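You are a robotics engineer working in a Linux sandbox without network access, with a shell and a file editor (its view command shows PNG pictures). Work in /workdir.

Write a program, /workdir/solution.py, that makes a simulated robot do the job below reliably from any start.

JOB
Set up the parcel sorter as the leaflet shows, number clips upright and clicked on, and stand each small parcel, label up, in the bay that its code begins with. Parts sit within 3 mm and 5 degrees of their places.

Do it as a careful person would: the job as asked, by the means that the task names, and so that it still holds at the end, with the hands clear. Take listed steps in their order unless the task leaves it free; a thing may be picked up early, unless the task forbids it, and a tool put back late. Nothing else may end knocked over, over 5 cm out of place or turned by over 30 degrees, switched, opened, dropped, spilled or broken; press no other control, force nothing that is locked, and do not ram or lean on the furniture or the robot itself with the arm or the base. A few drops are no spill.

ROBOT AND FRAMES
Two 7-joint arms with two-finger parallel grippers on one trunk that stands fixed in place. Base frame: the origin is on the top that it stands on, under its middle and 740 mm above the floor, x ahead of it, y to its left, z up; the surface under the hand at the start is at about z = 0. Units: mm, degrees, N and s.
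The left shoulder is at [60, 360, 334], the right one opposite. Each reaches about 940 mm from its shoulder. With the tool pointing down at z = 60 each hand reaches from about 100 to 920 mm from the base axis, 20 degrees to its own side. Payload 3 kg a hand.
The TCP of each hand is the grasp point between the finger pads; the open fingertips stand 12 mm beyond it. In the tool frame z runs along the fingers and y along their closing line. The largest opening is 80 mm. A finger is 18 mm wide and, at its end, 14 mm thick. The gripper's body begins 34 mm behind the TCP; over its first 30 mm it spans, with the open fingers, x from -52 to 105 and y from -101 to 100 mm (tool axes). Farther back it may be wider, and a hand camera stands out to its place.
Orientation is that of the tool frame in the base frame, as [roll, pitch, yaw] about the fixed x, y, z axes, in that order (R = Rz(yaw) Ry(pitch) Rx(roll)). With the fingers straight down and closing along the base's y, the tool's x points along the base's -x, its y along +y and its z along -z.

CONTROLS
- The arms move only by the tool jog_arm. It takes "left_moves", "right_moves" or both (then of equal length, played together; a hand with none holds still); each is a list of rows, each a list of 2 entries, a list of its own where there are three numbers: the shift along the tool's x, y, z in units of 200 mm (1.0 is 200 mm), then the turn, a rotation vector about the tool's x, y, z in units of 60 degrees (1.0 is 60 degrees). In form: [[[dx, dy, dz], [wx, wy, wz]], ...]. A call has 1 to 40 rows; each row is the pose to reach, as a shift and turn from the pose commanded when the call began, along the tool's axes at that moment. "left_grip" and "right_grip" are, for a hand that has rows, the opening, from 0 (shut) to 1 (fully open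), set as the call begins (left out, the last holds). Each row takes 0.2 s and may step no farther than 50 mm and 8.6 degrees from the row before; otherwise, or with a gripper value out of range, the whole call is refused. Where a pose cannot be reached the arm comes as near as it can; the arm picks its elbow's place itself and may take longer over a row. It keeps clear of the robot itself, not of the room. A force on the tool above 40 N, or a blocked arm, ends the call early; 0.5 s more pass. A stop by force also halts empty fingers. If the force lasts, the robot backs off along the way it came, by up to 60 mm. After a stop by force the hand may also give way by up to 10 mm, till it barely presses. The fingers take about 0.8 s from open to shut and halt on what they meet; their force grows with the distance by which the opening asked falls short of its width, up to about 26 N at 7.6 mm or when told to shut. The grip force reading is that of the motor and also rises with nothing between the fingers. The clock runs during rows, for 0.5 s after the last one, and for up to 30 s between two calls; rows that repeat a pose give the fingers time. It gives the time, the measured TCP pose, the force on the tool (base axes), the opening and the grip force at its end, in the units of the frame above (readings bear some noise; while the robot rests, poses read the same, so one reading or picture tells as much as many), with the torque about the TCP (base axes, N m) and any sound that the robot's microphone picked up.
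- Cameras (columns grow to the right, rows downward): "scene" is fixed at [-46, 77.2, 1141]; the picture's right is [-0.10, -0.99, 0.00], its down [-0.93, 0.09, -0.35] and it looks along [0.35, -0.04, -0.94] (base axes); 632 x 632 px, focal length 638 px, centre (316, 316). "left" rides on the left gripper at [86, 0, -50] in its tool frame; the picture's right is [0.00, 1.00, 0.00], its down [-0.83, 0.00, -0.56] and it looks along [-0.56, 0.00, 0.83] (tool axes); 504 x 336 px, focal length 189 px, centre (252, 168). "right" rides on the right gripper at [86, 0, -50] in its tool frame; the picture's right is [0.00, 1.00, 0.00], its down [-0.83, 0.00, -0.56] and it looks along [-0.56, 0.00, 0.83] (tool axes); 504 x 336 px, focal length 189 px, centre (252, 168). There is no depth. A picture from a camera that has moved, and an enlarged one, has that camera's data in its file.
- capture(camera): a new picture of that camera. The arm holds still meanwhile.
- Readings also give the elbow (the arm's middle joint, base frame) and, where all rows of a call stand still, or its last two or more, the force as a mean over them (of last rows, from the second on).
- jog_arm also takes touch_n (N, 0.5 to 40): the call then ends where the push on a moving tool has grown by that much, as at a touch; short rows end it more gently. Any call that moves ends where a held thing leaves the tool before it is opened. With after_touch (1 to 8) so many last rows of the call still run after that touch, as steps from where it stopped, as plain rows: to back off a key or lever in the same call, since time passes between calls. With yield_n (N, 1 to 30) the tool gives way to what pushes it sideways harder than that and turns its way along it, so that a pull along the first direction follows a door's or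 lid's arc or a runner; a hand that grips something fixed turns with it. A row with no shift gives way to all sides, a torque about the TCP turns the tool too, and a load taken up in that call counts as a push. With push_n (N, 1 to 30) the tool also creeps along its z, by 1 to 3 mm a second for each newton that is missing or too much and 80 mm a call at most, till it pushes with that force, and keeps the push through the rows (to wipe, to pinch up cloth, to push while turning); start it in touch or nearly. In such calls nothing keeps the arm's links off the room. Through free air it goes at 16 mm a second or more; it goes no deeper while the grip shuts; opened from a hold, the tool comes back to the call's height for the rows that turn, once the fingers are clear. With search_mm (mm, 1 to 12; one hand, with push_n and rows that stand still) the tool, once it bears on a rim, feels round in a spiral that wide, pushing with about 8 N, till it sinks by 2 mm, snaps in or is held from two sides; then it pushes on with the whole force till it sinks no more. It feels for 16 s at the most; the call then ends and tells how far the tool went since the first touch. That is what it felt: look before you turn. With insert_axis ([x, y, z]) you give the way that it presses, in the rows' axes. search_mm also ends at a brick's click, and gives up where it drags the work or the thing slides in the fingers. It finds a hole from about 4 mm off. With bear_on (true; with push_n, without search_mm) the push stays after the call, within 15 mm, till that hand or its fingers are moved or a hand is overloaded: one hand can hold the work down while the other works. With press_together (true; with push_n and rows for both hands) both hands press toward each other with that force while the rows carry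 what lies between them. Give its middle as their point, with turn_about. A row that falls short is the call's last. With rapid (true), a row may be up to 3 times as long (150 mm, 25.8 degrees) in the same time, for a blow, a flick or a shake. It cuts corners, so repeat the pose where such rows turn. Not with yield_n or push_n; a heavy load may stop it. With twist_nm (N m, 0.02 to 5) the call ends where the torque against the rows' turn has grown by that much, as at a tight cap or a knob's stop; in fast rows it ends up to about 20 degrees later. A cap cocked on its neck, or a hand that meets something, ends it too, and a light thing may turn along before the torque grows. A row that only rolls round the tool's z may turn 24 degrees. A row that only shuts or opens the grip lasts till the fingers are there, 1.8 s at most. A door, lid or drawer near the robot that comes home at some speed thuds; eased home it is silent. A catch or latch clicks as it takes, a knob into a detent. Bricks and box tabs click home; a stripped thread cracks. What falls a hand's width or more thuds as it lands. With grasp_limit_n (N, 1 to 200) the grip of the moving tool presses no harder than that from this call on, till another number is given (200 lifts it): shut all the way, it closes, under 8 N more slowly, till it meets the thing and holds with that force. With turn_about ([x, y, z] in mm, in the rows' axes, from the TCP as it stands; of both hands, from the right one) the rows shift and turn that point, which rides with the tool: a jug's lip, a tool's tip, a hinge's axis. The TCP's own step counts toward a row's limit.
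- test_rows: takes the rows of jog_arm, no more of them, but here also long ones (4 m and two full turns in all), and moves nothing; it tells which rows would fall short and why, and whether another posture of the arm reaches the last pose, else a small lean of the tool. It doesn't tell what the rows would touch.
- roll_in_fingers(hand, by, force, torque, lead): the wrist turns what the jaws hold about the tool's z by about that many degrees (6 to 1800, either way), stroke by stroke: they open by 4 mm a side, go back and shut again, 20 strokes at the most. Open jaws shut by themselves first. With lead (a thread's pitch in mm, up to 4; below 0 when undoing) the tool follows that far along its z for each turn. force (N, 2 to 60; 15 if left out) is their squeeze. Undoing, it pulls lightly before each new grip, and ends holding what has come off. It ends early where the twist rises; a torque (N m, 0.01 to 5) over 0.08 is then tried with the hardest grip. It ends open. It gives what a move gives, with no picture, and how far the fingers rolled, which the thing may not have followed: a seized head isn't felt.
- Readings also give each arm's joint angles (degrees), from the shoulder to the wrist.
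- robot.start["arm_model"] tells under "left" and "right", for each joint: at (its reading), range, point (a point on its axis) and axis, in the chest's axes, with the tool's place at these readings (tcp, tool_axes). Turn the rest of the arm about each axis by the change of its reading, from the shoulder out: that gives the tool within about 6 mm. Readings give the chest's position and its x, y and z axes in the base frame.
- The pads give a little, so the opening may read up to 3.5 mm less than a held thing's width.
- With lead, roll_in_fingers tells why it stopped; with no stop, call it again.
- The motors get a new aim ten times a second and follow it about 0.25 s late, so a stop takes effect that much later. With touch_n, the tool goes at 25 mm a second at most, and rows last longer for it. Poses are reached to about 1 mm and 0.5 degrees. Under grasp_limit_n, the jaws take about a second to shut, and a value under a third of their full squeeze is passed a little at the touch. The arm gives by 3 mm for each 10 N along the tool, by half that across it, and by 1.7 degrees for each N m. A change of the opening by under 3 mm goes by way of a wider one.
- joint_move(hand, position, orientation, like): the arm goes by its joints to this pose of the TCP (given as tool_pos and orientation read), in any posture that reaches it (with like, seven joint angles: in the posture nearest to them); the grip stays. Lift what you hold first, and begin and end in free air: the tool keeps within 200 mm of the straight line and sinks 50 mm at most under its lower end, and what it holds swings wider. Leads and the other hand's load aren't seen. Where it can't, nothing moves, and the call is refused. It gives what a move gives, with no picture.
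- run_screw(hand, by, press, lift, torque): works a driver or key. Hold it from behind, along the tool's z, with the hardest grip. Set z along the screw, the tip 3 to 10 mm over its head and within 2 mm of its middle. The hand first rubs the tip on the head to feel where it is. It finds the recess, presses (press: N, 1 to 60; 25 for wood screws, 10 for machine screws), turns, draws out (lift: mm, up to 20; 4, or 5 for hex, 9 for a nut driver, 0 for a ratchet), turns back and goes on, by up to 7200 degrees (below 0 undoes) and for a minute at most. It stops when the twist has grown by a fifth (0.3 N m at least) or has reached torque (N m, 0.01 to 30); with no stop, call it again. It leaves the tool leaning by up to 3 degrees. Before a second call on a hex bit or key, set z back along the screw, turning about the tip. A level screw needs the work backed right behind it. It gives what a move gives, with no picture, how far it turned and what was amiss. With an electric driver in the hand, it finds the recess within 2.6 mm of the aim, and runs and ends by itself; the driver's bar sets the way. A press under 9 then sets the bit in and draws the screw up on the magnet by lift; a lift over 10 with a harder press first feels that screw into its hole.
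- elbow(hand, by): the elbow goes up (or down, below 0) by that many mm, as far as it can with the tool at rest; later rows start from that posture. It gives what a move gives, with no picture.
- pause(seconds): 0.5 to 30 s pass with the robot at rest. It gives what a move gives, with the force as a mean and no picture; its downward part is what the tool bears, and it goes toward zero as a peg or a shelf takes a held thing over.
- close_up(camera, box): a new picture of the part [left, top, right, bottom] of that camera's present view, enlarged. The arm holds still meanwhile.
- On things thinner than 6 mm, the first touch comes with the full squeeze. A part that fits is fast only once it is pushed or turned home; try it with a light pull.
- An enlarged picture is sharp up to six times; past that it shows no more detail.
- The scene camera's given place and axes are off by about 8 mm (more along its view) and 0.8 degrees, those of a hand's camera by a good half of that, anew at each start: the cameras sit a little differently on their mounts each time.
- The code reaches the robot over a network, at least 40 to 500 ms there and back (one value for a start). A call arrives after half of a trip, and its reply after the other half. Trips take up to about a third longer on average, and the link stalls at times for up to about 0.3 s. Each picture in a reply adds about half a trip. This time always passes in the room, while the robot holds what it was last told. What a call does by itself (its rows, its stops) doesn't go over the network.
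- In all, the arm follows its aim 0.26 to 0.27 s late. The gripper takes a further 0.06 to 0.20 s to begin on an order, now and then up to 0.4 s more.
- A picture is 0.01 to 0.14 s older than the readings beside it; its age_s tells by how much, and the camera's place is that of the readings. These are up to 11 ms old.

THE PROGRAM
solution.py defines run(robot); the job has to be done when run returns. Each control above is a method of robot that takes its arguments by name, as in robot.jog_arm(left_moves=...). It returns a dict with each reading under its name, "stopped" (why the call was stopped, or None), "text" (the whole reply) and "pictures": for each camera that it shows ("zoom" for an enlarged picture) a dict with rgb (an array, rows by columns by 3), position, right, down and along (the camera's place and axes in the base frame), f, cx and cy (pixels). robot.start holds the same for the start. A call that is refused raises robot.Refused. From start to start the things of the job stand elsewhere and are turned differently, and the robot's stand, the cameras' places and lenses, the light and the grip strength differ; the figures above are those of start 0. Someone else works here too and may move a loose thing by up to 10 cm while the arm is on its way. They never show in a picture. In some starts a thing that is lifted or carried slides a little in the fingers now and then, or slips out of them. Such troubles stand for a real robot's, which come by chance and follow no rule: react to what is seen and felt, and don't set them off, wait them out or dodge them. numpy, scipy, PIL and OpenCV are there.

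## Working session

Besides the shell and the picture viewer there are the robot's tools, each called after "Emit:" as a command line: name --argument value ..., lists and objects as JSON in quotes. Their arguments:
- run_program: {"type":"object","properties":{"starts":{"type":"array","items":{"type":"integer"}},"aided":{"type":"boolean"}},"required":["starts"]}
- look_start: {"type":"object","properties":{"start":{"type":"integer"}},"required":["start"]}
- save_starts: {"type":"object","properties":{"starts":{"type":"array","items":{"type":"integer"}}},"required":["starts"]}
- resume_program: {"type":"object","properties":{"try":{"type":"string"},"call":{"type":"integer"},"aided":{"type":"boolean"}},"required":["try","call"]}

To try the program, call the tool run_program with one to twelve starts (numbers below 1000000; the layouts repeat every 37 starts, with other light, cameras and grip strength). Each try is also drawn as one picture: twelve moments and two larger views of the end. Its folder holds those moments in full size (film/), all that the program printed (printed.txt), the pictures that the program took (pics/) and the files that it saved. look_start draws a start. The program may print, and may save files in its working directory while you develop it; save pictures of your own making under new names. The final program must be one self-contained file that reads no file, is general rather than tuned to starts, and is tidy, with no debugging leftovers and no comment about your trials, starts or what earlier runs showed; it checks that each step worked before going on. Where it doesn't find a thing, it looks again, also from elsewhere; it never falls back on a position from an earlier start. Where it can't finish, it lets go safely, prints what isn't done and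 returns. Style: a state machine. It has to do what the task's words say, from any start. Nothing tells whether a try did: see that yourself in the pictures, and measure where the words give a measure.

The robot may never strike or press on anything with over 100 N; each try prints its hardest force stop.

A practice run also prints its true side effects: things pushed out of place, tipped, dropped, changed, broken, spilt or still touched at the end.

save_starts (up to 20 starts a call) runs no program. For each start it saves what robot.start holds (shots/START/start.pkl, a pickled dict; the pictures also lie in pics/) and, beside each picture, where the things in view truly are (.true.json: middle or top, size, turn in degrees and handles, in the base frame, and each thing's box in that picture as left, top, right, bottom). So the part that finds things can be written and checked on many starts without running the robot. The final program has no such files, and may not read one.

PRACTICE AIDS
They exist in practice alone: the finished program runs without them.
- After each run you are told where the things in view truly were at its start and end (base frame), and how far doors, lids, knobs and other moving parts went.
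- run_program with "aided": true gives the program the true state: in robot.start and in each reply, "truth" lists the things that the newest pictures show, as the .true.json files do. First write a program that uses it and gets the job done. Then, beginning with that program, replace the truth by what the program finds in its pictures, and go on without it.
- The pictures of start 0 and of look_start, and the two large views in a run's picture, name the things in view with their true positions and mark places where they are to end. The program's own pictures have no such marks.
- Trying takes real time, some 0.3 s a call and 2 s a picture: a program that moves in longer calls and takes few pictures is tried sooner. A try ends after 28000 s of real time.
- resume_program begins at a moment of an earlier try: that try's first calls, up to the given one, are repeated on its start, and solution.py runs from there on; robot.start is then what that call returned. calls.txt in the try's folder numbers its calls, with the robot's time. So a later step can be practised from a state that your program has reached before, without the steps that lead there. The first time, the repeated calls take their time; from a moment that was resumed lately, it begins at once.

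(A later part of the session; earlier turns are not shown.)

```bash
cd /workdir; ls; ls runs; cat lib.py; cat kin.py; cat cal.py
```

```text
__pycache__
cal.py
grid.py
kin.py
lib.py
mont.py
mont2.py
mount4.npy
pics
runs
shots
solution.py
start0
stats.py
t.py
tile.py
v
003_start14
004_start14
005_start4
006_start4
007_start4
008_start4
008_start41
import numpy as np, time, pickle, cv2
from scipy.spatial.transform import Rotation as Rot
np.set_printoptions(precision=2,suppress=True,linewidth=160)
def rz(a): return Rot.from_euler('z',a,degrees=True).as_matrix()
def ry(a): return Rot.from_euler('y',a,degrees=True).as_matrix()
def rx(a): return Rot.from_euler('x',a,degrees=True).as_matrix()
DOWN=np.diag([-1.,1,-1])
def down(yaw=0,pitch=0,roll=0): return rz(yaw)@DOWN@ry(pitch)@rx(roll)
class Bot:
    def __init__(s,robot):
        s.r=robot; s.last=dict(robot.start); s.log=[]
    def upd(s,r):
        s.last.update(r); return r
    def pose(s,h):
        return np.array(s.last[h+'_tool_pos']),Rot.from_euler('xyz',s.last[h+'_orientation'],degrees=True).as_matrix()
    def rows(s,h,p,R,step=40,turn=8):
        p0,R0=s.pose(h)
        d=R0.T@(np.array(p)-p0); w=Rot.from_matrix(R0.T@R).as_rotvec(degrees=True)
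        n=int(max(1,np.ceil(np.linalg.norm(d)/step),np.ceil(np.linalg.norm(w)/turn)))
        return [[(d*k/n/200).tolist(),(w*k/n/60).tolist()] for k in range(1,n+1)]
    def go(s,h,p,R,grip=None,step=40,turn=8,hold=0,**kw):
        rows=s.rows(h,p,R,step,turn)
        rows=rows+[rows[-1]]*hold
        a={h+'_moves':rows[:40]}
        if grip is not None: a[h+'_grip']=grip/80
        t=time.time()
        r=s.upd(s.r.jog_arm(**a,**kw))
        q,Q=s.pose(h)
        print('go',h,np.array(p,float),'err',q-p,Rot.from_matrix(Q@R.T).as_rotvec(degrees=True),'F',r[h+'_ft_force'],'w',r[h+'_width'],r['stopped'],'t',r['t'],'real %.1f'%(time.time()-t),list(r['pictures']))
        return r
    def shot(s,cam,box=None,tag=''):
        t=time.time()
        if box is None: r=s.r.capture(camera=cam); p=r['pictures'][cam]
        else: r=s.r.close_up(camera=cam,box=[int(b) for b in box]); p=r['pictures']['zoom']
        p=dict(p); p['cam']=cam; p['tag']=tag; p['truth']=r.get('truth')
        if cam!='scene': p['tool']=s.pose(cam); p['width']=s.last[cam+'_width']
        s.log.append(p)
        print('shot',cam,box,'real %.1f'%(time.time()-t),p['rgb'].shape)
        return p
    def save(s): pickle.dump(s.log,open('log.pkl','wb'))
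from kin import Chain
CAM_P=np.array([86,0,-50.]); CAM_R=np.array([[0,1,0],[-0.8272,0,-0.5619],[-0.5619,0,0.8272]]).T
def look(target,dist,az,el):
    """tool pose whose camera looks at target; az heading of the view, el below horizontal"""
    R=down(az,el-55.81)
    c=np.array(target,float)-dist*(R@CAM_R[:,2])
    return c-R@CAM_P,R
def chains(start): return {h:Chain(start['arm_model'][h],np.array(start['chest position'])) for h in('left','right')}
def travel(b,C,h,p,R,grip=None,**kw):
    c=C[h]; q0=np.radians(b.last[h+'_joint angles']); q1,ok,m=c.solve(np.array(p,float),R)
    print('travel',h,np.array(p),np.degrees(q1[0]),ok,m)
    if not ok[0] or m[0]<2: return None
    n=200; q=q0+(q1[0]-q0)*np.linspace(0,1,n)[:,None]
    x,X,_,_=c.fk(q); x+=(np.array(p)-x[-1])
    p0,R0=b.pose(h)
    d=np.maximum(np.linalg.norm(np.diff(x,axis=0),axis=1)/45,Rot.from_matrix(X[1:]@X[:-1].transpose(0,2,1)).magnitude()/np.radians(7.5))
    cum=np.r_[0,np.cumsum(d)]; k=max(1,int(np.ceil(cum[-1]*1.05))); idx=np.searchsorted(cum,np.linspace(0,cum[-1],k+1)[1:]-1e-9)
    X[-1]=R
    rows=[[(R0.T@(x[i]-p0)/200).tolist(),(Rot.from_matrix(R0.T@X[i]).as_rotvec(degrees=True)/60).tolist()] for i in idx]
    rows+=[rows[-1]]*2
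    a={h+'_moves':rows[:40]}
    if grip is not None: a[h+'_grip']=grip/80
    r=b.upd(b.r.jog_arm(**a,**kw)); qq,Q=b.pose(h)
    print('  ->',len(rows),'err',qq-p,Rot.from_matrix(Q@R.T).as_rotvec(degrees=True),r[h+'_joint angles'],r['stopped'],r['t'])
    if len(rows)>40: return travel(b,C,h,p,R)
    return r
def settle(b,h,p,R,n=3,tol=.3):
    for k in range(n):
        q,Q=b.pose(h)
        if np.linalg.norm(q-p)<tol and Rot.from_matrix(Q@R.T).magnitude()<np.radians(.2): break
        b.go(h,p,R,hold=1)
def info(r,h): print('    ',{k:v for k,v in r.items() if k not in('text','pictures','truth') and not k.startswith(('chest','left' if h=='right' else 'right')) and 'joint' not in k and 'elbow' not in k}, '| '+r['text'].split('t: ')[0])
def truth(r,name,near):
    for t in r.get('truth',[]):
        if t['name']==name and np.linalg.norm(np.array(t['centre'][:2])-near[:2])<30: print('    truth',t)
class Trk(Bot):
    def __init__(s,robot):
        super().__init__(robot); s.cmd={h:s.pose(h) for h in('left','right')}; s.C=chains(robot.start)
    def run(s,h,poses,grip=None,**kw):
        p0,R0=s.cmd[h]
        rows=[[(R0.T@(p-p0)/200).tolist(),(Rot.from_matrix(R0.T@R).as_rotvec(degrees=True)/60).tolist()] for p,R in poses]
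        a={h+'_moves':rows}
        if grip is not None: a[h+'_grip']=grip/80
        t=time.time(); r=s.upd(s.r.jog_arm(**a,**kw)); p,R=poses[-1]; q,Q=s.pose(h)
        s.cmd[h]=(np.array(p,float),R) if not r['stopped'] and 'push_n' not in kw else (q,R)
        print('run',h,len(rows),np.array(p),'at',q,Rot.from_matrix(Q@R.T).as_rotvec(degrees=True),'F',r[h+'_ft_force'],r.get(h+'_mean force'),'M',r[h+'_moment'],'w',r[h+'_width'],kw,'t',r['t'],'real %.1f'%(time.time()-t))
        ex={k:v for k,v in r.items() if k not in('text','pictures','truth','t','stopped') and not k.startswith(('chest','left','right'))}
        if r['stopped'] or ex: print('     ',r['stopped'],ex)
        return r
    def line(s,h,p,R=None,step=40,hold=0,**kw):
        p0,R0=s.cmd[h]; R=R0 if R is None else R; p=np.array(p,float); w=Rot.from_matrix(R@R0.T).as_rotvec(degrees=True)
        n=int(max(1,np.ceil(np.linalg.norm(p-p0)/step),np.ceil(np.linalg.norm(w)/8)))
        P=[(p0+(p-p0)*k/n,Rot.from_rotvec(w*k/n,degrees=True).as_matrix()@R0) for k in range(1,n+1)]
        return s.run(h,P+P[-1:]*hold,**kw)
    def trav(s,h,p,R,**kw):
        c=s.C[h]; q0=np.radians(s.last[h+'_joint angles']); q1,ok,m=c.solve(np.array(p,float),R)
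        assert ok[0] and m[0]>2,(p,q1,ok,m)
        q=q0+(q1[0]-q0)*np.linspace(0,1,200)[:,None]
        x,X,_,_=c.fk(q); x+=(np.array(p)-x[-1]); x[-1]=p; X[-1]=R
        d=np.maximum(np.linalg.norm(np.diff(x,axis=0),axis=1)/45,Rot.from_matrix(X[1:]@X[:-1].transpose(0,2,1)).magnitude()/np.radians(7.5))
        cum=np.r_[0,np.cumsum(d)]; k=max(1,int(np.ceil(cum[-1]*1.05))); idx=np.searchsorted(cum,np.linspace(0,cum[-1],k+1)[1:]-1e-9)
        P=[(x[i],X[i]) for i in idx]
        for k in range(0,len(P),40): r=s.run(h,P[k:k+40],**kw)
        return r
import numpy as np
from scipy.spatial.transform import Rotation as Rot
class Chain:
    def __init__(s,model,chest):
        s.at=np.radians(model['at']); s.lim=np.radians(model['range'])
        s.pt=np.array(model['point'])+chest; a=np.array(model['axis']); s.ax=a/np.linalg.norm(a,axis=1)[:,None]
        s.tcp=np.array(model['tcp'])+chest; s.R0=Rot.from_matrix(np.array(model['tool_axes']).T).as_matrix()
        s.K=np.array([np.cross(np.eye(3),a) for a in s.ax]); s.K2=s.K@s.K
    def fk(s,q):
        q=np.atleast_2d(q); n=len(q)
        R=np.broadcast_to(np.eye(3),(n,3,3)); t=np.zeros((n,3)); P=np.empty((n,7,3)); A=np.empty((n,7,3))
        d=q-s.at; sn=np.sin(d); cs=1-np.cos(d)
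        for i in range(7):
            P[:,i]=R@s.pt[i]+t; A[:,i]=R@s.ax[i]
            R=R@(np.eye(3)+sn[:,i,None,None]*s.K[i]+cs[:,i,None,None]*s.K2[i]); t=P[:,i]-R@s.pt[i]
        return R@s.tcp+t,R@s.R0,P,A
    def ik(s,p,R,q0,it=30):
        p=np.atleast_2d(p); R=R.reshape(-1,3,3); q=np.array(np.broadcast_to(q0,(len(p),7)))
        free=[0,1,3,4,5,6]
        for _ in range(it):
            x,X,P,A=s.fk(q)
            e=np.hstack([(p-x)/300,Rot.from_matrix(R@X.transpose(0,2,1)).as_rotvec()])
            J=np.concatenate([np.cross(A,x[:,None]-P)/300,A],2)[:,free]
            dq=np.linalg.solve(J@J.transpose(0,2,1)+1e-3*np.eye(6),J@e[...,None])[...,0]
            dq*=np.minimum(1,0.5/(np.abs(dq).max(1,keepdims=True)+1e-9))
            q[:,free]+=dq
            q[:,:6]=np.clip(q[:,:6],s.lim[:6,0],s.lim[:6,1])
        mid=s.lim[6].mean(); q[:,6]=(q[:,6]-mid+np.pi)%(2*np.pi)-np.pi+mid
        ok=np.abs(e).max(1)<3e-3
        return q,ok,np.degrees(np.minimum(q-s.lim[:,0],s.lim[:,1]-q)).min(1)
    def solve(s,p,R):
        p=np.atleast_2d(p); R=R.reshape(-1,3,3)
        q0=np.tile(np.radians([0,10,0,130,0,40,-45.]),(len(p),1))
        az=np.arctan2(p[:,1]-s.pt[0,1],p[:,0]-s.pt[0,0])
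        q0[:,0]=az*s.ax[0,2]
        x,X,P,A=s.fk(q0)
        E=R@X.transpose(0,2,1)
        q0[:,6]+=np.arctan2(E[:,1,0]-E[:,0,1],E[:,0,0]+E[:,1,1])*np.sign(A[:,6,2])
        return s.ik(p,R,q0)
from lib import *
from scipy.optimize import least_squares
from scipy import ndimage as ndi
class Cam:
    def __init__(s,p,mount=None):
        s.rgb=p['rgb']; s.f,s.cx,s.cy=p['f'],p['cx'],p['cy']
        s.R=Rot.from_matrix(np.array([p['right'],p['down'],p['along']]).T).as_matrix(); s.p=np.array(p['position'],float)
        if mount is not None:
            s.p=s.p+s.R@mount[:3]; s.R=s.R@Rot.from_rotvec(mount[3:6],degrees=True).as_matrix()
            if len(mount)>6: s.f*=1+mount[6]
    def proj(s,X):
        c=(np.asarray(X)-s.p)@s.R
        return c[...,:2]/np.maximum(c[...,2:],1e-3)*s.f+[s.cx-.5,s.cy-.5]
    def ray(s,uv):
        uv=np.asarray(uv,float); return np.concatenate([(uv-[s.cx-.5,s.cy-.5])/s.f,np.ones(uv.shape[:-1]+(1,))],-1)@s.R.T
    def hit(s,uv,z):
        d=s.ray(uv); return s.p+d*((z-s.p[2])/d[...,2:])
    def plane(s,o,u,v,nu,nv):
        X=np.asarray(o)+np.arange(nv)[:,None,None]*np.asarray(v)+np.arange(nu)[None,:,None]*np.asarray(u)
        uv=s.proj(X).astype(np.float32)
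        h,w=s.rgb.shape[:2]
        return cv2.remap(s.rgb,uv[...,0],uv[...,1],cv2.INTER_CUBIC),(uv[...,0]>0)&(uv[...,0]<w-1)&(uv[...,1]>0)&(uv[...,1]<h-1),X
def digits(cam,T,z):
    out={}
    for k in range(6):
        c=T+[35*(1 if k<3 else -1),104*(1-k%3),z]
        im,ok,X=cam.plane(c+[28,24,0],[0,-.25,0],[-.25,0,0],192,224)
        if not ok.all(): continue
        g=im.astype(float).mean(2)
        bg=cv2.morphologyEx(g,cv2.MORPH_OPEN,np.ones((45,45))); d=g-bg
        fg=cv2.dilate(d,np.ones((25,25))); 
        m=(d>0.5*fg)&(d>0.25*d.max())
        lab,n=ndi.label(m); sz=ndi.sum(m,lab,range(1,n+1)); m=lab==1+np.argmax(sz)
        if m[0].any() or m[-1].any() or m[:,0].any() or m[:,-1].any(): continue
        out[k]=(cam.proj(X[m].mean(0)),m.sum()/16,m)
    return out
if __name__=='__main__':
    L=pickle.load(open('runs/005_start4/log.pkl','rb'))
    T=np.array([310,55,0.])
    mount=np.zeros(7);z=4
    for it in range(2):
        obs=[]
        for i,p in enumerate(L):
            if p['tag']=='grip': continue
            D=digits(Cam(p,mount),T,z)
            for k,(uv,a,m) in D.items(): obs.append((i,k,uv,a))
        area={k:np.median([o[3] for o in obs if o[1]==k]) for k in range(6)}
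        obs=[o for o in obs if abs(o[3]/area[o[1]]-1)<.07]
        def res(x):
            cams={i:Cam(L[i],x[:6]) for i in set(o[0] for o in obs)}
            return np.concatenate([cams[i].hit(uv,x[7])[:2]-x[8+2*k:10+2*k] for i,k,uv,a in obs])
        x0=np.r_[mount,z,np.ravel([T[:2]+[35*(1 if k<3 else -1),104*(1-k%3)] for k in range(6)])]
        s=least_squares(res,x0,loss='soft_l1',f_scale=.3)
        mount=s.x[:7]*[1,1,1,1,1,1,0];z=s.x[7]
        print(len(obs),s.x[:6],s.x[6],z,'\n',s.x[8:].reshape(6,2)-T[:2],area,np.std(s.fun))
    r=s.fun.reshape(-1,2)
    for i in sorted(set(o[0] for o in obs)): print(i,L[i]['tag'],round(L[i]['f']),L[i]['age_s'],' '.join('%d:%s'%(o[1]+1,r[j]) for j,o in enumerate(obs) if o[0]==i))
    np.save('mount4.npy',mount)
    for p in L[:8]:
        tp,tR=p['tool']; c=Cam(p); print(tR.T@(c.p-tp),Rot.from_matrix(CAM_R.T@tR.T@c.R).as_rotvec(degrees=True))
```

```bash
cd /workdir; head -c 5000 runs/008_start4/printed.txt; echo; echo ======; head -c 5000 runs/008_start41/printed.txt; echo; cat solution.py
```

```text
run right 6 [ 400. -250.  280.] at [ 399.4 -249.2  281.2] [-0.  -0.1 -0. ] F [-1.0, -0.9, 0.2] None M [0.0, 0.06, -0.02] w 80.1 {} t 2.1 real 1.7
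run left 9 [453. 353. 100.] at [453.6 352.3 100.9] [ 0.04  0.13 -0.1 ] F [-0.1, 0.8, 0.6] None M [-0.04, -0.05, 0.01] w 40.2 {} t 4.7 real 2.3
shot left [189, 126, 315, 210] real 1.2 (336, 504, 3)
run left 4 [453. 353.  16.] at [455.1 353.6  17.3] [0.04 0.13 0.1 ] F [0.1, 0.0, 0.3] None M [0.02, -0.04, -0.02] w 40.2 {} t 6.6 real 1.6
run left 1 [453. 353.  16.] at [455.  353.7  17.3] [-0.05  0.09  0.2 ] F [0.4, 0.8, 0.2] [0.26, -0.14, 0.22] M [-0.04, 0.0, -0.02] w 27.2 {} t 7.8 real 2.5
    truth {'name': 'number clip', 'centre': [455.0, 354.0, 10.0], 'size': [28.0, 17.0, 20.0], 'yaw': -153.0, 'tilt': 0, 'foot_top_z': [0.0, 20.0]}
shot left [189, 200, 315, 284] real 1.3 (336, 504, 3)
run left 4 [453. 353. 100.] at [454.  352.4 101.3] [0.04 0.13 0.2 ] F [-0.6, -0.9, 0.3] None M [0.01, 0.02, -0.03] w 27.2 {} t 9.7 real 3.1
run left 9 [388.05  84.   100.  ] at [387.7  83.  100.5] [-0.1  0.1  0. ] F [1.0, 0.6, 0.1] None M [-0.02, 0.03, 0.01] w 27.2 {} t 12.4 real 5.0
    truth {'name': 'number clip', 'centre': [387.0, 83.0, 93.0], 'size': [28.0, 17.0, 20.0], 'yaw': -90.0, 'tilt': 0, 'foot_top_z': [83.0, 103.0]}
OFFSET [4, 0]
run left 2 [392.05  84.    72.  ] at [391.9  84.4  72.2] [-0.1  0.1  0. ] F [-0.2, 0.7, -0.1] None M [0.0, -0.01, -0.02] w 27.2 {} t 13.6 real 2.7
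    truth {'name': 'number clip', 'centre': [391.0, 84.0, 65.0], 'size': [28.0, 17.0, 20.0], 'yaw': -90.0, 'tilt': 0, 'foot_top_z': [55.0, 75.0]}
shot left [189, 200, 315, 284] real 1.1 (336, 504, 3)
run left 9 [392.05  84.    55.  ] at [391.8  84.3  69.3] [-0.   0.1 -0. ] F [-0.2, -0.8, -1.2] None M [0.01, 0.03, -0.01] w 27.2 {'touch_n': 4} t 15.3 real 2.7
      stopped in row 3 (left hand): the force on the tool changed by as much as was asked; the commanded pose now lies on the row's line, as far along as the tool got {'stopped in row 3 (left hand)': "the force on the tool changed by as much as was asked; the commanded pose now lies on the row's line, as far along as the tool got"}
    truth {'name': 'number clip', 'centre': [391.0, 84.0, 62.0], 'size': [28.0, 17.0, 20.0], 'yaw': -90.0, 'tilt': 0, 'foot_top_z': [52.0, 72.0]}
run left 3 [391.8  84.3  69.3] at [391.9  84.3  69.3] [-0.   0.1 -0. ] F [0.3, -0.3, -0.3] [0.12, 0.01, -0.03] M [0.04, 0.01, -0.02] w 27.2 {} t 16.6 real 2.0
OFFSET [0, 2.5]
run left 2 [388.05  86.5   72.  ] at [388.5  85.9  71.4] [-0.   0.1 -0. ] F [0.3, -0.6, -0.3] None M [0.0, -0.02, 0.01] w 27.2 {} t 17.8 real 1.7
    truth {'name': 'number clip', 'centre': [388.0, 86.0, 64.0], 'size': [28.0, 17.0, 20.0], 'yaw': -90.0, 'tilt': 0, 'foot_top_z': [54.0, 74.0]}
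run left 9 [388.05  86.5   55.  ] at [388.9  85.8  69.5] [-0.1  0.1  0. ] F [0.6, 0.0, 0.6] None M [0.02, 0.02, -0.03] w 27.2 {'touch_n': 4} t 19.2 real 3.0
      stopped in row 4 (left hand): the force on the tool changed by as much as was asked; the commanded pose now lies on the row's line, as far along as the tool got {'stopped in row 4 (left hand)': "the force on the tool changed by as much as was asked; the commanded pose now lies on the row's line, as far along as the tool got"}
    truth {'name': 'number clip', 'centre': [388.0, 86.0, 62.0], 'size': [28.0, 17.0, 20.0], 'yaw': -90.0, 'tilt': 0, 'foot_top_z': [52.0, 72.0]}
run left 3 [388.9  85.8  69.5] at [387.9  85.6  69.3] [-0.1  0.1  0. ] F [0.0, 0.4, 0.7] [-0.02, -0.34, 0.32] M [-0.01, -0.02, 0.02] w 27.2 {} t 20.6 real 2.1
OFFSET [-2, 0]
run left 2 [386.05  84.    72.  ] at [385.4  84.5  71.9] [-0.   0.1 -0. ] F [-1.0, -0.4, -0.6] None M [0.02, -0.01, -0.02] w 27.2 {} t 21.7 real 1.7
    truth {'name': 'number clip', 'centre': [385.0, 85.0, 64.0], 'size': [28.0, 17.0, 20.0], 'yaw': -90.0, 'tilt': 0, 'foot_top_z': [54.0, 74.0]}
run left 9 [386.05  84.    55.  ] at [385.9  84.5  69.3] [-0.1  0.1  0. ] F [0.1, 0.3, 0.0] None M [0.01, -0.01, 0.0] w 27.2 {'touch_n': 4} t 23.1 real 2.1
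      stopped in row 3 (left hand): the force on the tool changed by as much as was asked; the commanded pose now lies on the row's line, as far along as the tool got {'stopped in row 3 (left hand)': "the force on the tool changed by as much as was asked; the commanded pose now lies on the row's line, as far along as the tool got"}
    truth {'name': 'number clip', 'centre': [385.0, 85.0, 62.0], 'size': [28.0, 17.0, 20.0], 'yaw': -90.0, 'tilt': 0, 'foot_top_z': [52.0, 72.0]}
run left 3 [385.9  84.5  69.3] at [385.6  85.6  69.5] [-0.   0.1 -0. ] F [-0.1, -0.1, -0.4] [-0.03, 0.02, 0.24] M [-0.03, 0.0, 0.01] w 27.2 {} t 24.4 real 2.7
OFFSET [1.2, 0]
run left 2 [389.25  84.    72.  ] at [388.7  85.2  72.5] [-0.   0.1 -0. ] F [0.3, -0.1, -0.3] None M [0.0, -0.02, -0.02] w 27.2 {} t 25.6 real 1.7
    truth {'name': 'number clip', 'centre': [388.0, 85.0, 65.0], 'size': [28.0, 17.0, 20.0], 'yaw': -90.0, 'tilt': 0, 'foot_top_z': [55.0, 75.0]}
run left 9 [389.25  84.    55.  ] at [388.8  83.4  
======
run right 7 [ 400. -250.  280.] at [ 399.9 -250.   279.1] [ 0.  -0.1  0.1] F [0.3, -0.9, 0.2] None M [0.03, -0.04, -0.03] w 80.1 {} t 2.1 real 1.8
run left 9 [453. 353. 100.] at [453.8 352.2 100.4] [0.13 0.18 0.  ] F [-0.4, 0.0, 0.6] None M [-0.04, 0.02, 0.01] w 40.0 {} t 4.6 real 2.5
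shot left [189, 126, 315, 210] real 1.0 (336, 504, 3)
run left 4 [453. 353.  16.] at [453.8 352.3  16.2] [0.13 0.18 0.3 ] F [-0.8, -0.1, -0.2] None M [0.01, 0.01, -0.01] w 40.0 {} t 6.2 real 1.6
run left 1 [453. 353.  16.] at [453.8 352.4  16.2] [0.04 0.13 0.3 ] F [0.0, -0.2, 0.7] [-0.15, -0.05, -0.24] M [-0.03, -0.01, 0.01] w 27.5 {} t 7.5 real 2.6
    truth {'name': 'number clip', 'centre': [453.0, 354.0, 10.0], 'size': [28.0, 17.0, 20.0], 'yaw': -154.0, 'tilt': 0, 'foot_top_z': [0.0, 20.0]}
shot left [189, 200, 315, 284] real 1.1 (336, 504, 3)
run left 4 [453. 353. 100.] at [453.8 353.1 100.4] [0.13 0.18 0.3 ] F [0.0, 0.4, 0.1] None M [-0.01, 0.0, 0.03] w 27.5 {} t 9.1 real 3.0
run left 9 [388.05  84.   100.  ] at [388.8  83.   99.7] [ 0.2 -0.1 -0.2] F [0.5, 0.5, 0.2] None M [-0.01, 0.01, -0.01] w 27.5 {} t 11.7 real 5.0
    truth {'name': 'number clip', 'centre': [387.0, 83.0, 93.0], 'size': [28.0, 17.0, 20.0], 'yaw': -91.0, 'tilt': 0, 'foot_top_z': [83.0, 104.0]}
OFFSET [4, 0]
run left 2 [392.05  84.    72.  ] at [392.4  83.   71.6] [ 0.2 -0.1 -0.2] F [-0.5, 0.6, -0.3] None M [-0.01, 0.02, 0.0] w 27.5 {} t 12.7 real 2.9
    truth {'name': 'number clip', 'centre': [391.0, 83.0, 65.0], 'size': [28.0, 17.0, 20.0], 'yaw': -91.0, 'tilt': 0, 'foot_top_z': [55.0, 75.0]}
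shot left [189, 200, 315, 284] real 0.9 (336, 504, 3)
run left 9 [392.05  84.    55.  ] at [392.4  82.9  68.1] [ 0.2 -0.1 -0.2] F [-0.2, 0.4, 0.5] None M [0.01, 0.0, -0.02] w 27.5 {'touch_n': 4} t 14.3 real 2.6
      stopped in row 4 (left hand): the force on the tool changed by as much as was asked; the commanded pose now lies on the row's line, as far along as the tool got {'stopped in row 4 (left hand)': "the force on the tool changed by as much as was asked; the commanded pose now lies on the row's line, as far along as the tool got"}
    truth {'name': 'number clip', 'centre': [391.0, 83.0, 62.0], 'size': [28.0, 17.0, 20.0], 'yaw': -91.0, 'tilt': 0, 'foot_top_z': [52.0, 72.0]}
run left 3 [392.4  82.9  68.1] at [392.4  83.   68.1] [ 0.2 -0.1 -0.2] F [-0.8, 0.5, 0.2] [-0.01, 0.12, 0.47] M [0.01, 0.0, -0.04] w 27.5 {} t 15.6 real 2.2
OFFSET [0, 2.5]
run left 2 [388.05  86.5   72.  ] at [388.4  86.7  71.5] [ 0.2 -0.1 -0.2] F [0.4, 0.1, 0.1] None M [-0.03, 0.0, 0.0] w 27.5 {} t 16.6 real 1.9
    truth {'name': 'number clip', 'centre': [387.0, 87.0, 65.0], 'size': [28.0, 17.0, 20.0], 'yaw': -91.0, 'tilt': 0, 'foot_top_z': [55.0, 75.0]}
run left 9 [388.05  86.5   55.  ] at [388.9  87.4  68.1] [ 0.2 -0.1 -0.2] F [0.6, -0.3, 1.8] None M [-0.02, 0.01, 0.0] w 27.5 {'touch_n': 4} t 18.1 real 2.7
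      stopped in row 4 (left hand): the force on the tool changed by as much as was asked; the commanded pose now lies on the row's line, as far along as the tool got {'stopped in row 4 (left hand)': "the force on the tool changed by as much as was asked; the commanded pose now lies on the row's line, as far along as the tool got"}
    truth {'name': 'number clip', 'centre': [387.0, 87.0, 62.0], 'size': [28.0, 17.0, 20.0], 'yaw': -91.0, 'tilt': 0, 'foot_top_z': [52.0, 72.0]}
run left 3 [388.9  87.4  68.1] at [388.9  87.3  68.1] [ 0.2 -0.1 -0.2] F [0.1, -0.4, -0.6] [0.03, 0.22, 0.25] M [-0.01, 0.01, 0.0] w 27.5 {} t 19.4 real 2.5
OFFSET [-2, 0]
run left 2 [386.05  84.    72.  ] at [385.9  84.   71.7] [ 0.2 -0.1 -0.2] F [0.7, -0.3, -0.5] None M [0.04, -0.01, -0.01] w 27.5 {} t 20.4 real 1.8
    truth {'name': 'number clip', 'centre': [384.0, 84.0, 65.0], 'size': [28.0, 17.0, 20.0], 'yaw': -91.0, 'tilt': 0, 'foot_top_z': [55.0, 76.0]}
run left 9 [386.05  84.    55.  ] at [385.5  83.6  68.1] [ 0.2 -0.1 -0.2] F [-1.1, 0.3, 0.8] None M [0.0, 0.0, 0.01] w 27.4 {'touch_n': 4} t 21.9 real 2.4
      stopped in row 4 (left hand): the force on the tool changed by as much as was asked; the commanded pose now lies on the row's line, as far along as the tool got {'stopped in row 4 (left hand)': "the force on the tool changed by as much as was asked; the commanded pose now lies on the row's line, as far along as the tool got"}
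    truth {'name': 'number clip', 'centre': [384.0, 84.0, 62.0], 'size': [28.0, 17.0, 20.0], 'yaw': -91.0, 'tilt': 0, 'foot_top_z': [52.0, 72.0]}
run left 3 [385.5  83.6  68.1] at [385.5  83.7  68.1] [ 0.2 -0.1 -0.2] F [-0.3, 0.2, -0.1] [0.03, -0.07, 0.91] M [0.01, -0.01, -0.03] w 27.4 {} t 23.1 real 2.0
OFFSET [1.2, 0]
run left 2 [389.25  84.    72.  ] at [389.2  84.3  72. ] [ 0.2 -0.1 -0.2] F [-0.7, 0.2, -0.2] None M [0.03, 0.0, 0.03] w 27.4 {} t 24.2 real 1.8
    truth {'name': 'number clip', 'centre': [388.0, 84.0, 66.0], 'size': [28.0, 17.0, 20.0], 'yaw': -91.0, 'tilt': 0, 'foot_top_z': [56.0, 76.0]}
run left 9 [389.25  84.    55.  ] at [389.2  83.5  66.9] [ 0.1 -0.1
import sys,os; sys.path.insert(0,'/workdir')
from lib import *
def run(robot):
    b=Trk(robot)
    T=np.array([310.85,56,0]); h='left'
    b.trav('right',[400,-250,280],down(0))
    R=down(-63); p=np.array([453,353,100.])
    b.trav(h,p,R,grip=40); b.shot(h,[189,126,315,210])
    p[2]=16; b.line(h,p,hold=1); 
    r=b.line(h,p,grip=0); truth(r,'number clip',p); 
    b.shot(h,[189,200,315,284])
    p[2]=100; b.line(h,p,step=25)
    peg=T+[77.2,28,0]
    r=b.trav(h,peg+[0,0,100],down(0)); truth(r,'number clip',peg)
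    for off in ([4,0],[0,2.5],[-2,0],[1.2,0],[0,1.2],[0,0]):
        print('OFFSET',off)
        r=b.line(h,peg+[*off,72],hold=1); truth(r,'number clip',peg)
        if off[0]==4: b.shot(h,[189,200,315,284])
        r=b.line(h,peg+[*off,55],step=2,touch_n=4); truth(r,'number clip',peg)
        r=b.line(h,b.cmd[h][0],hold=2)
        if b.pose(h)[0][2]<64: break
    print(r['text'])
    r=b.line(h,b.cmd[h][0]-[0,0,12],step=1,touch_n=25); truth(r,'number clip',peg);print(r['text'])
    b.shot(h,[189,200,315,284])
    r=b.line(h,b.cmd[h][0]+[0,0,2],hold=2)
    r=b.line(h,b.cmd[h][0]+[0,0,6],step=1,touch_n=4); truth(r,'number clip',peg)
    r=b.line(h,b.cmd[h][0],hold=2)
    r=b.line(h,b.cmd[h][0],grip=38)
    r=b.line(h,peg+[0,0,110]); truth(r,'number clip',peg); b.shot(h,[189,126,315,210])
    b.save()
```

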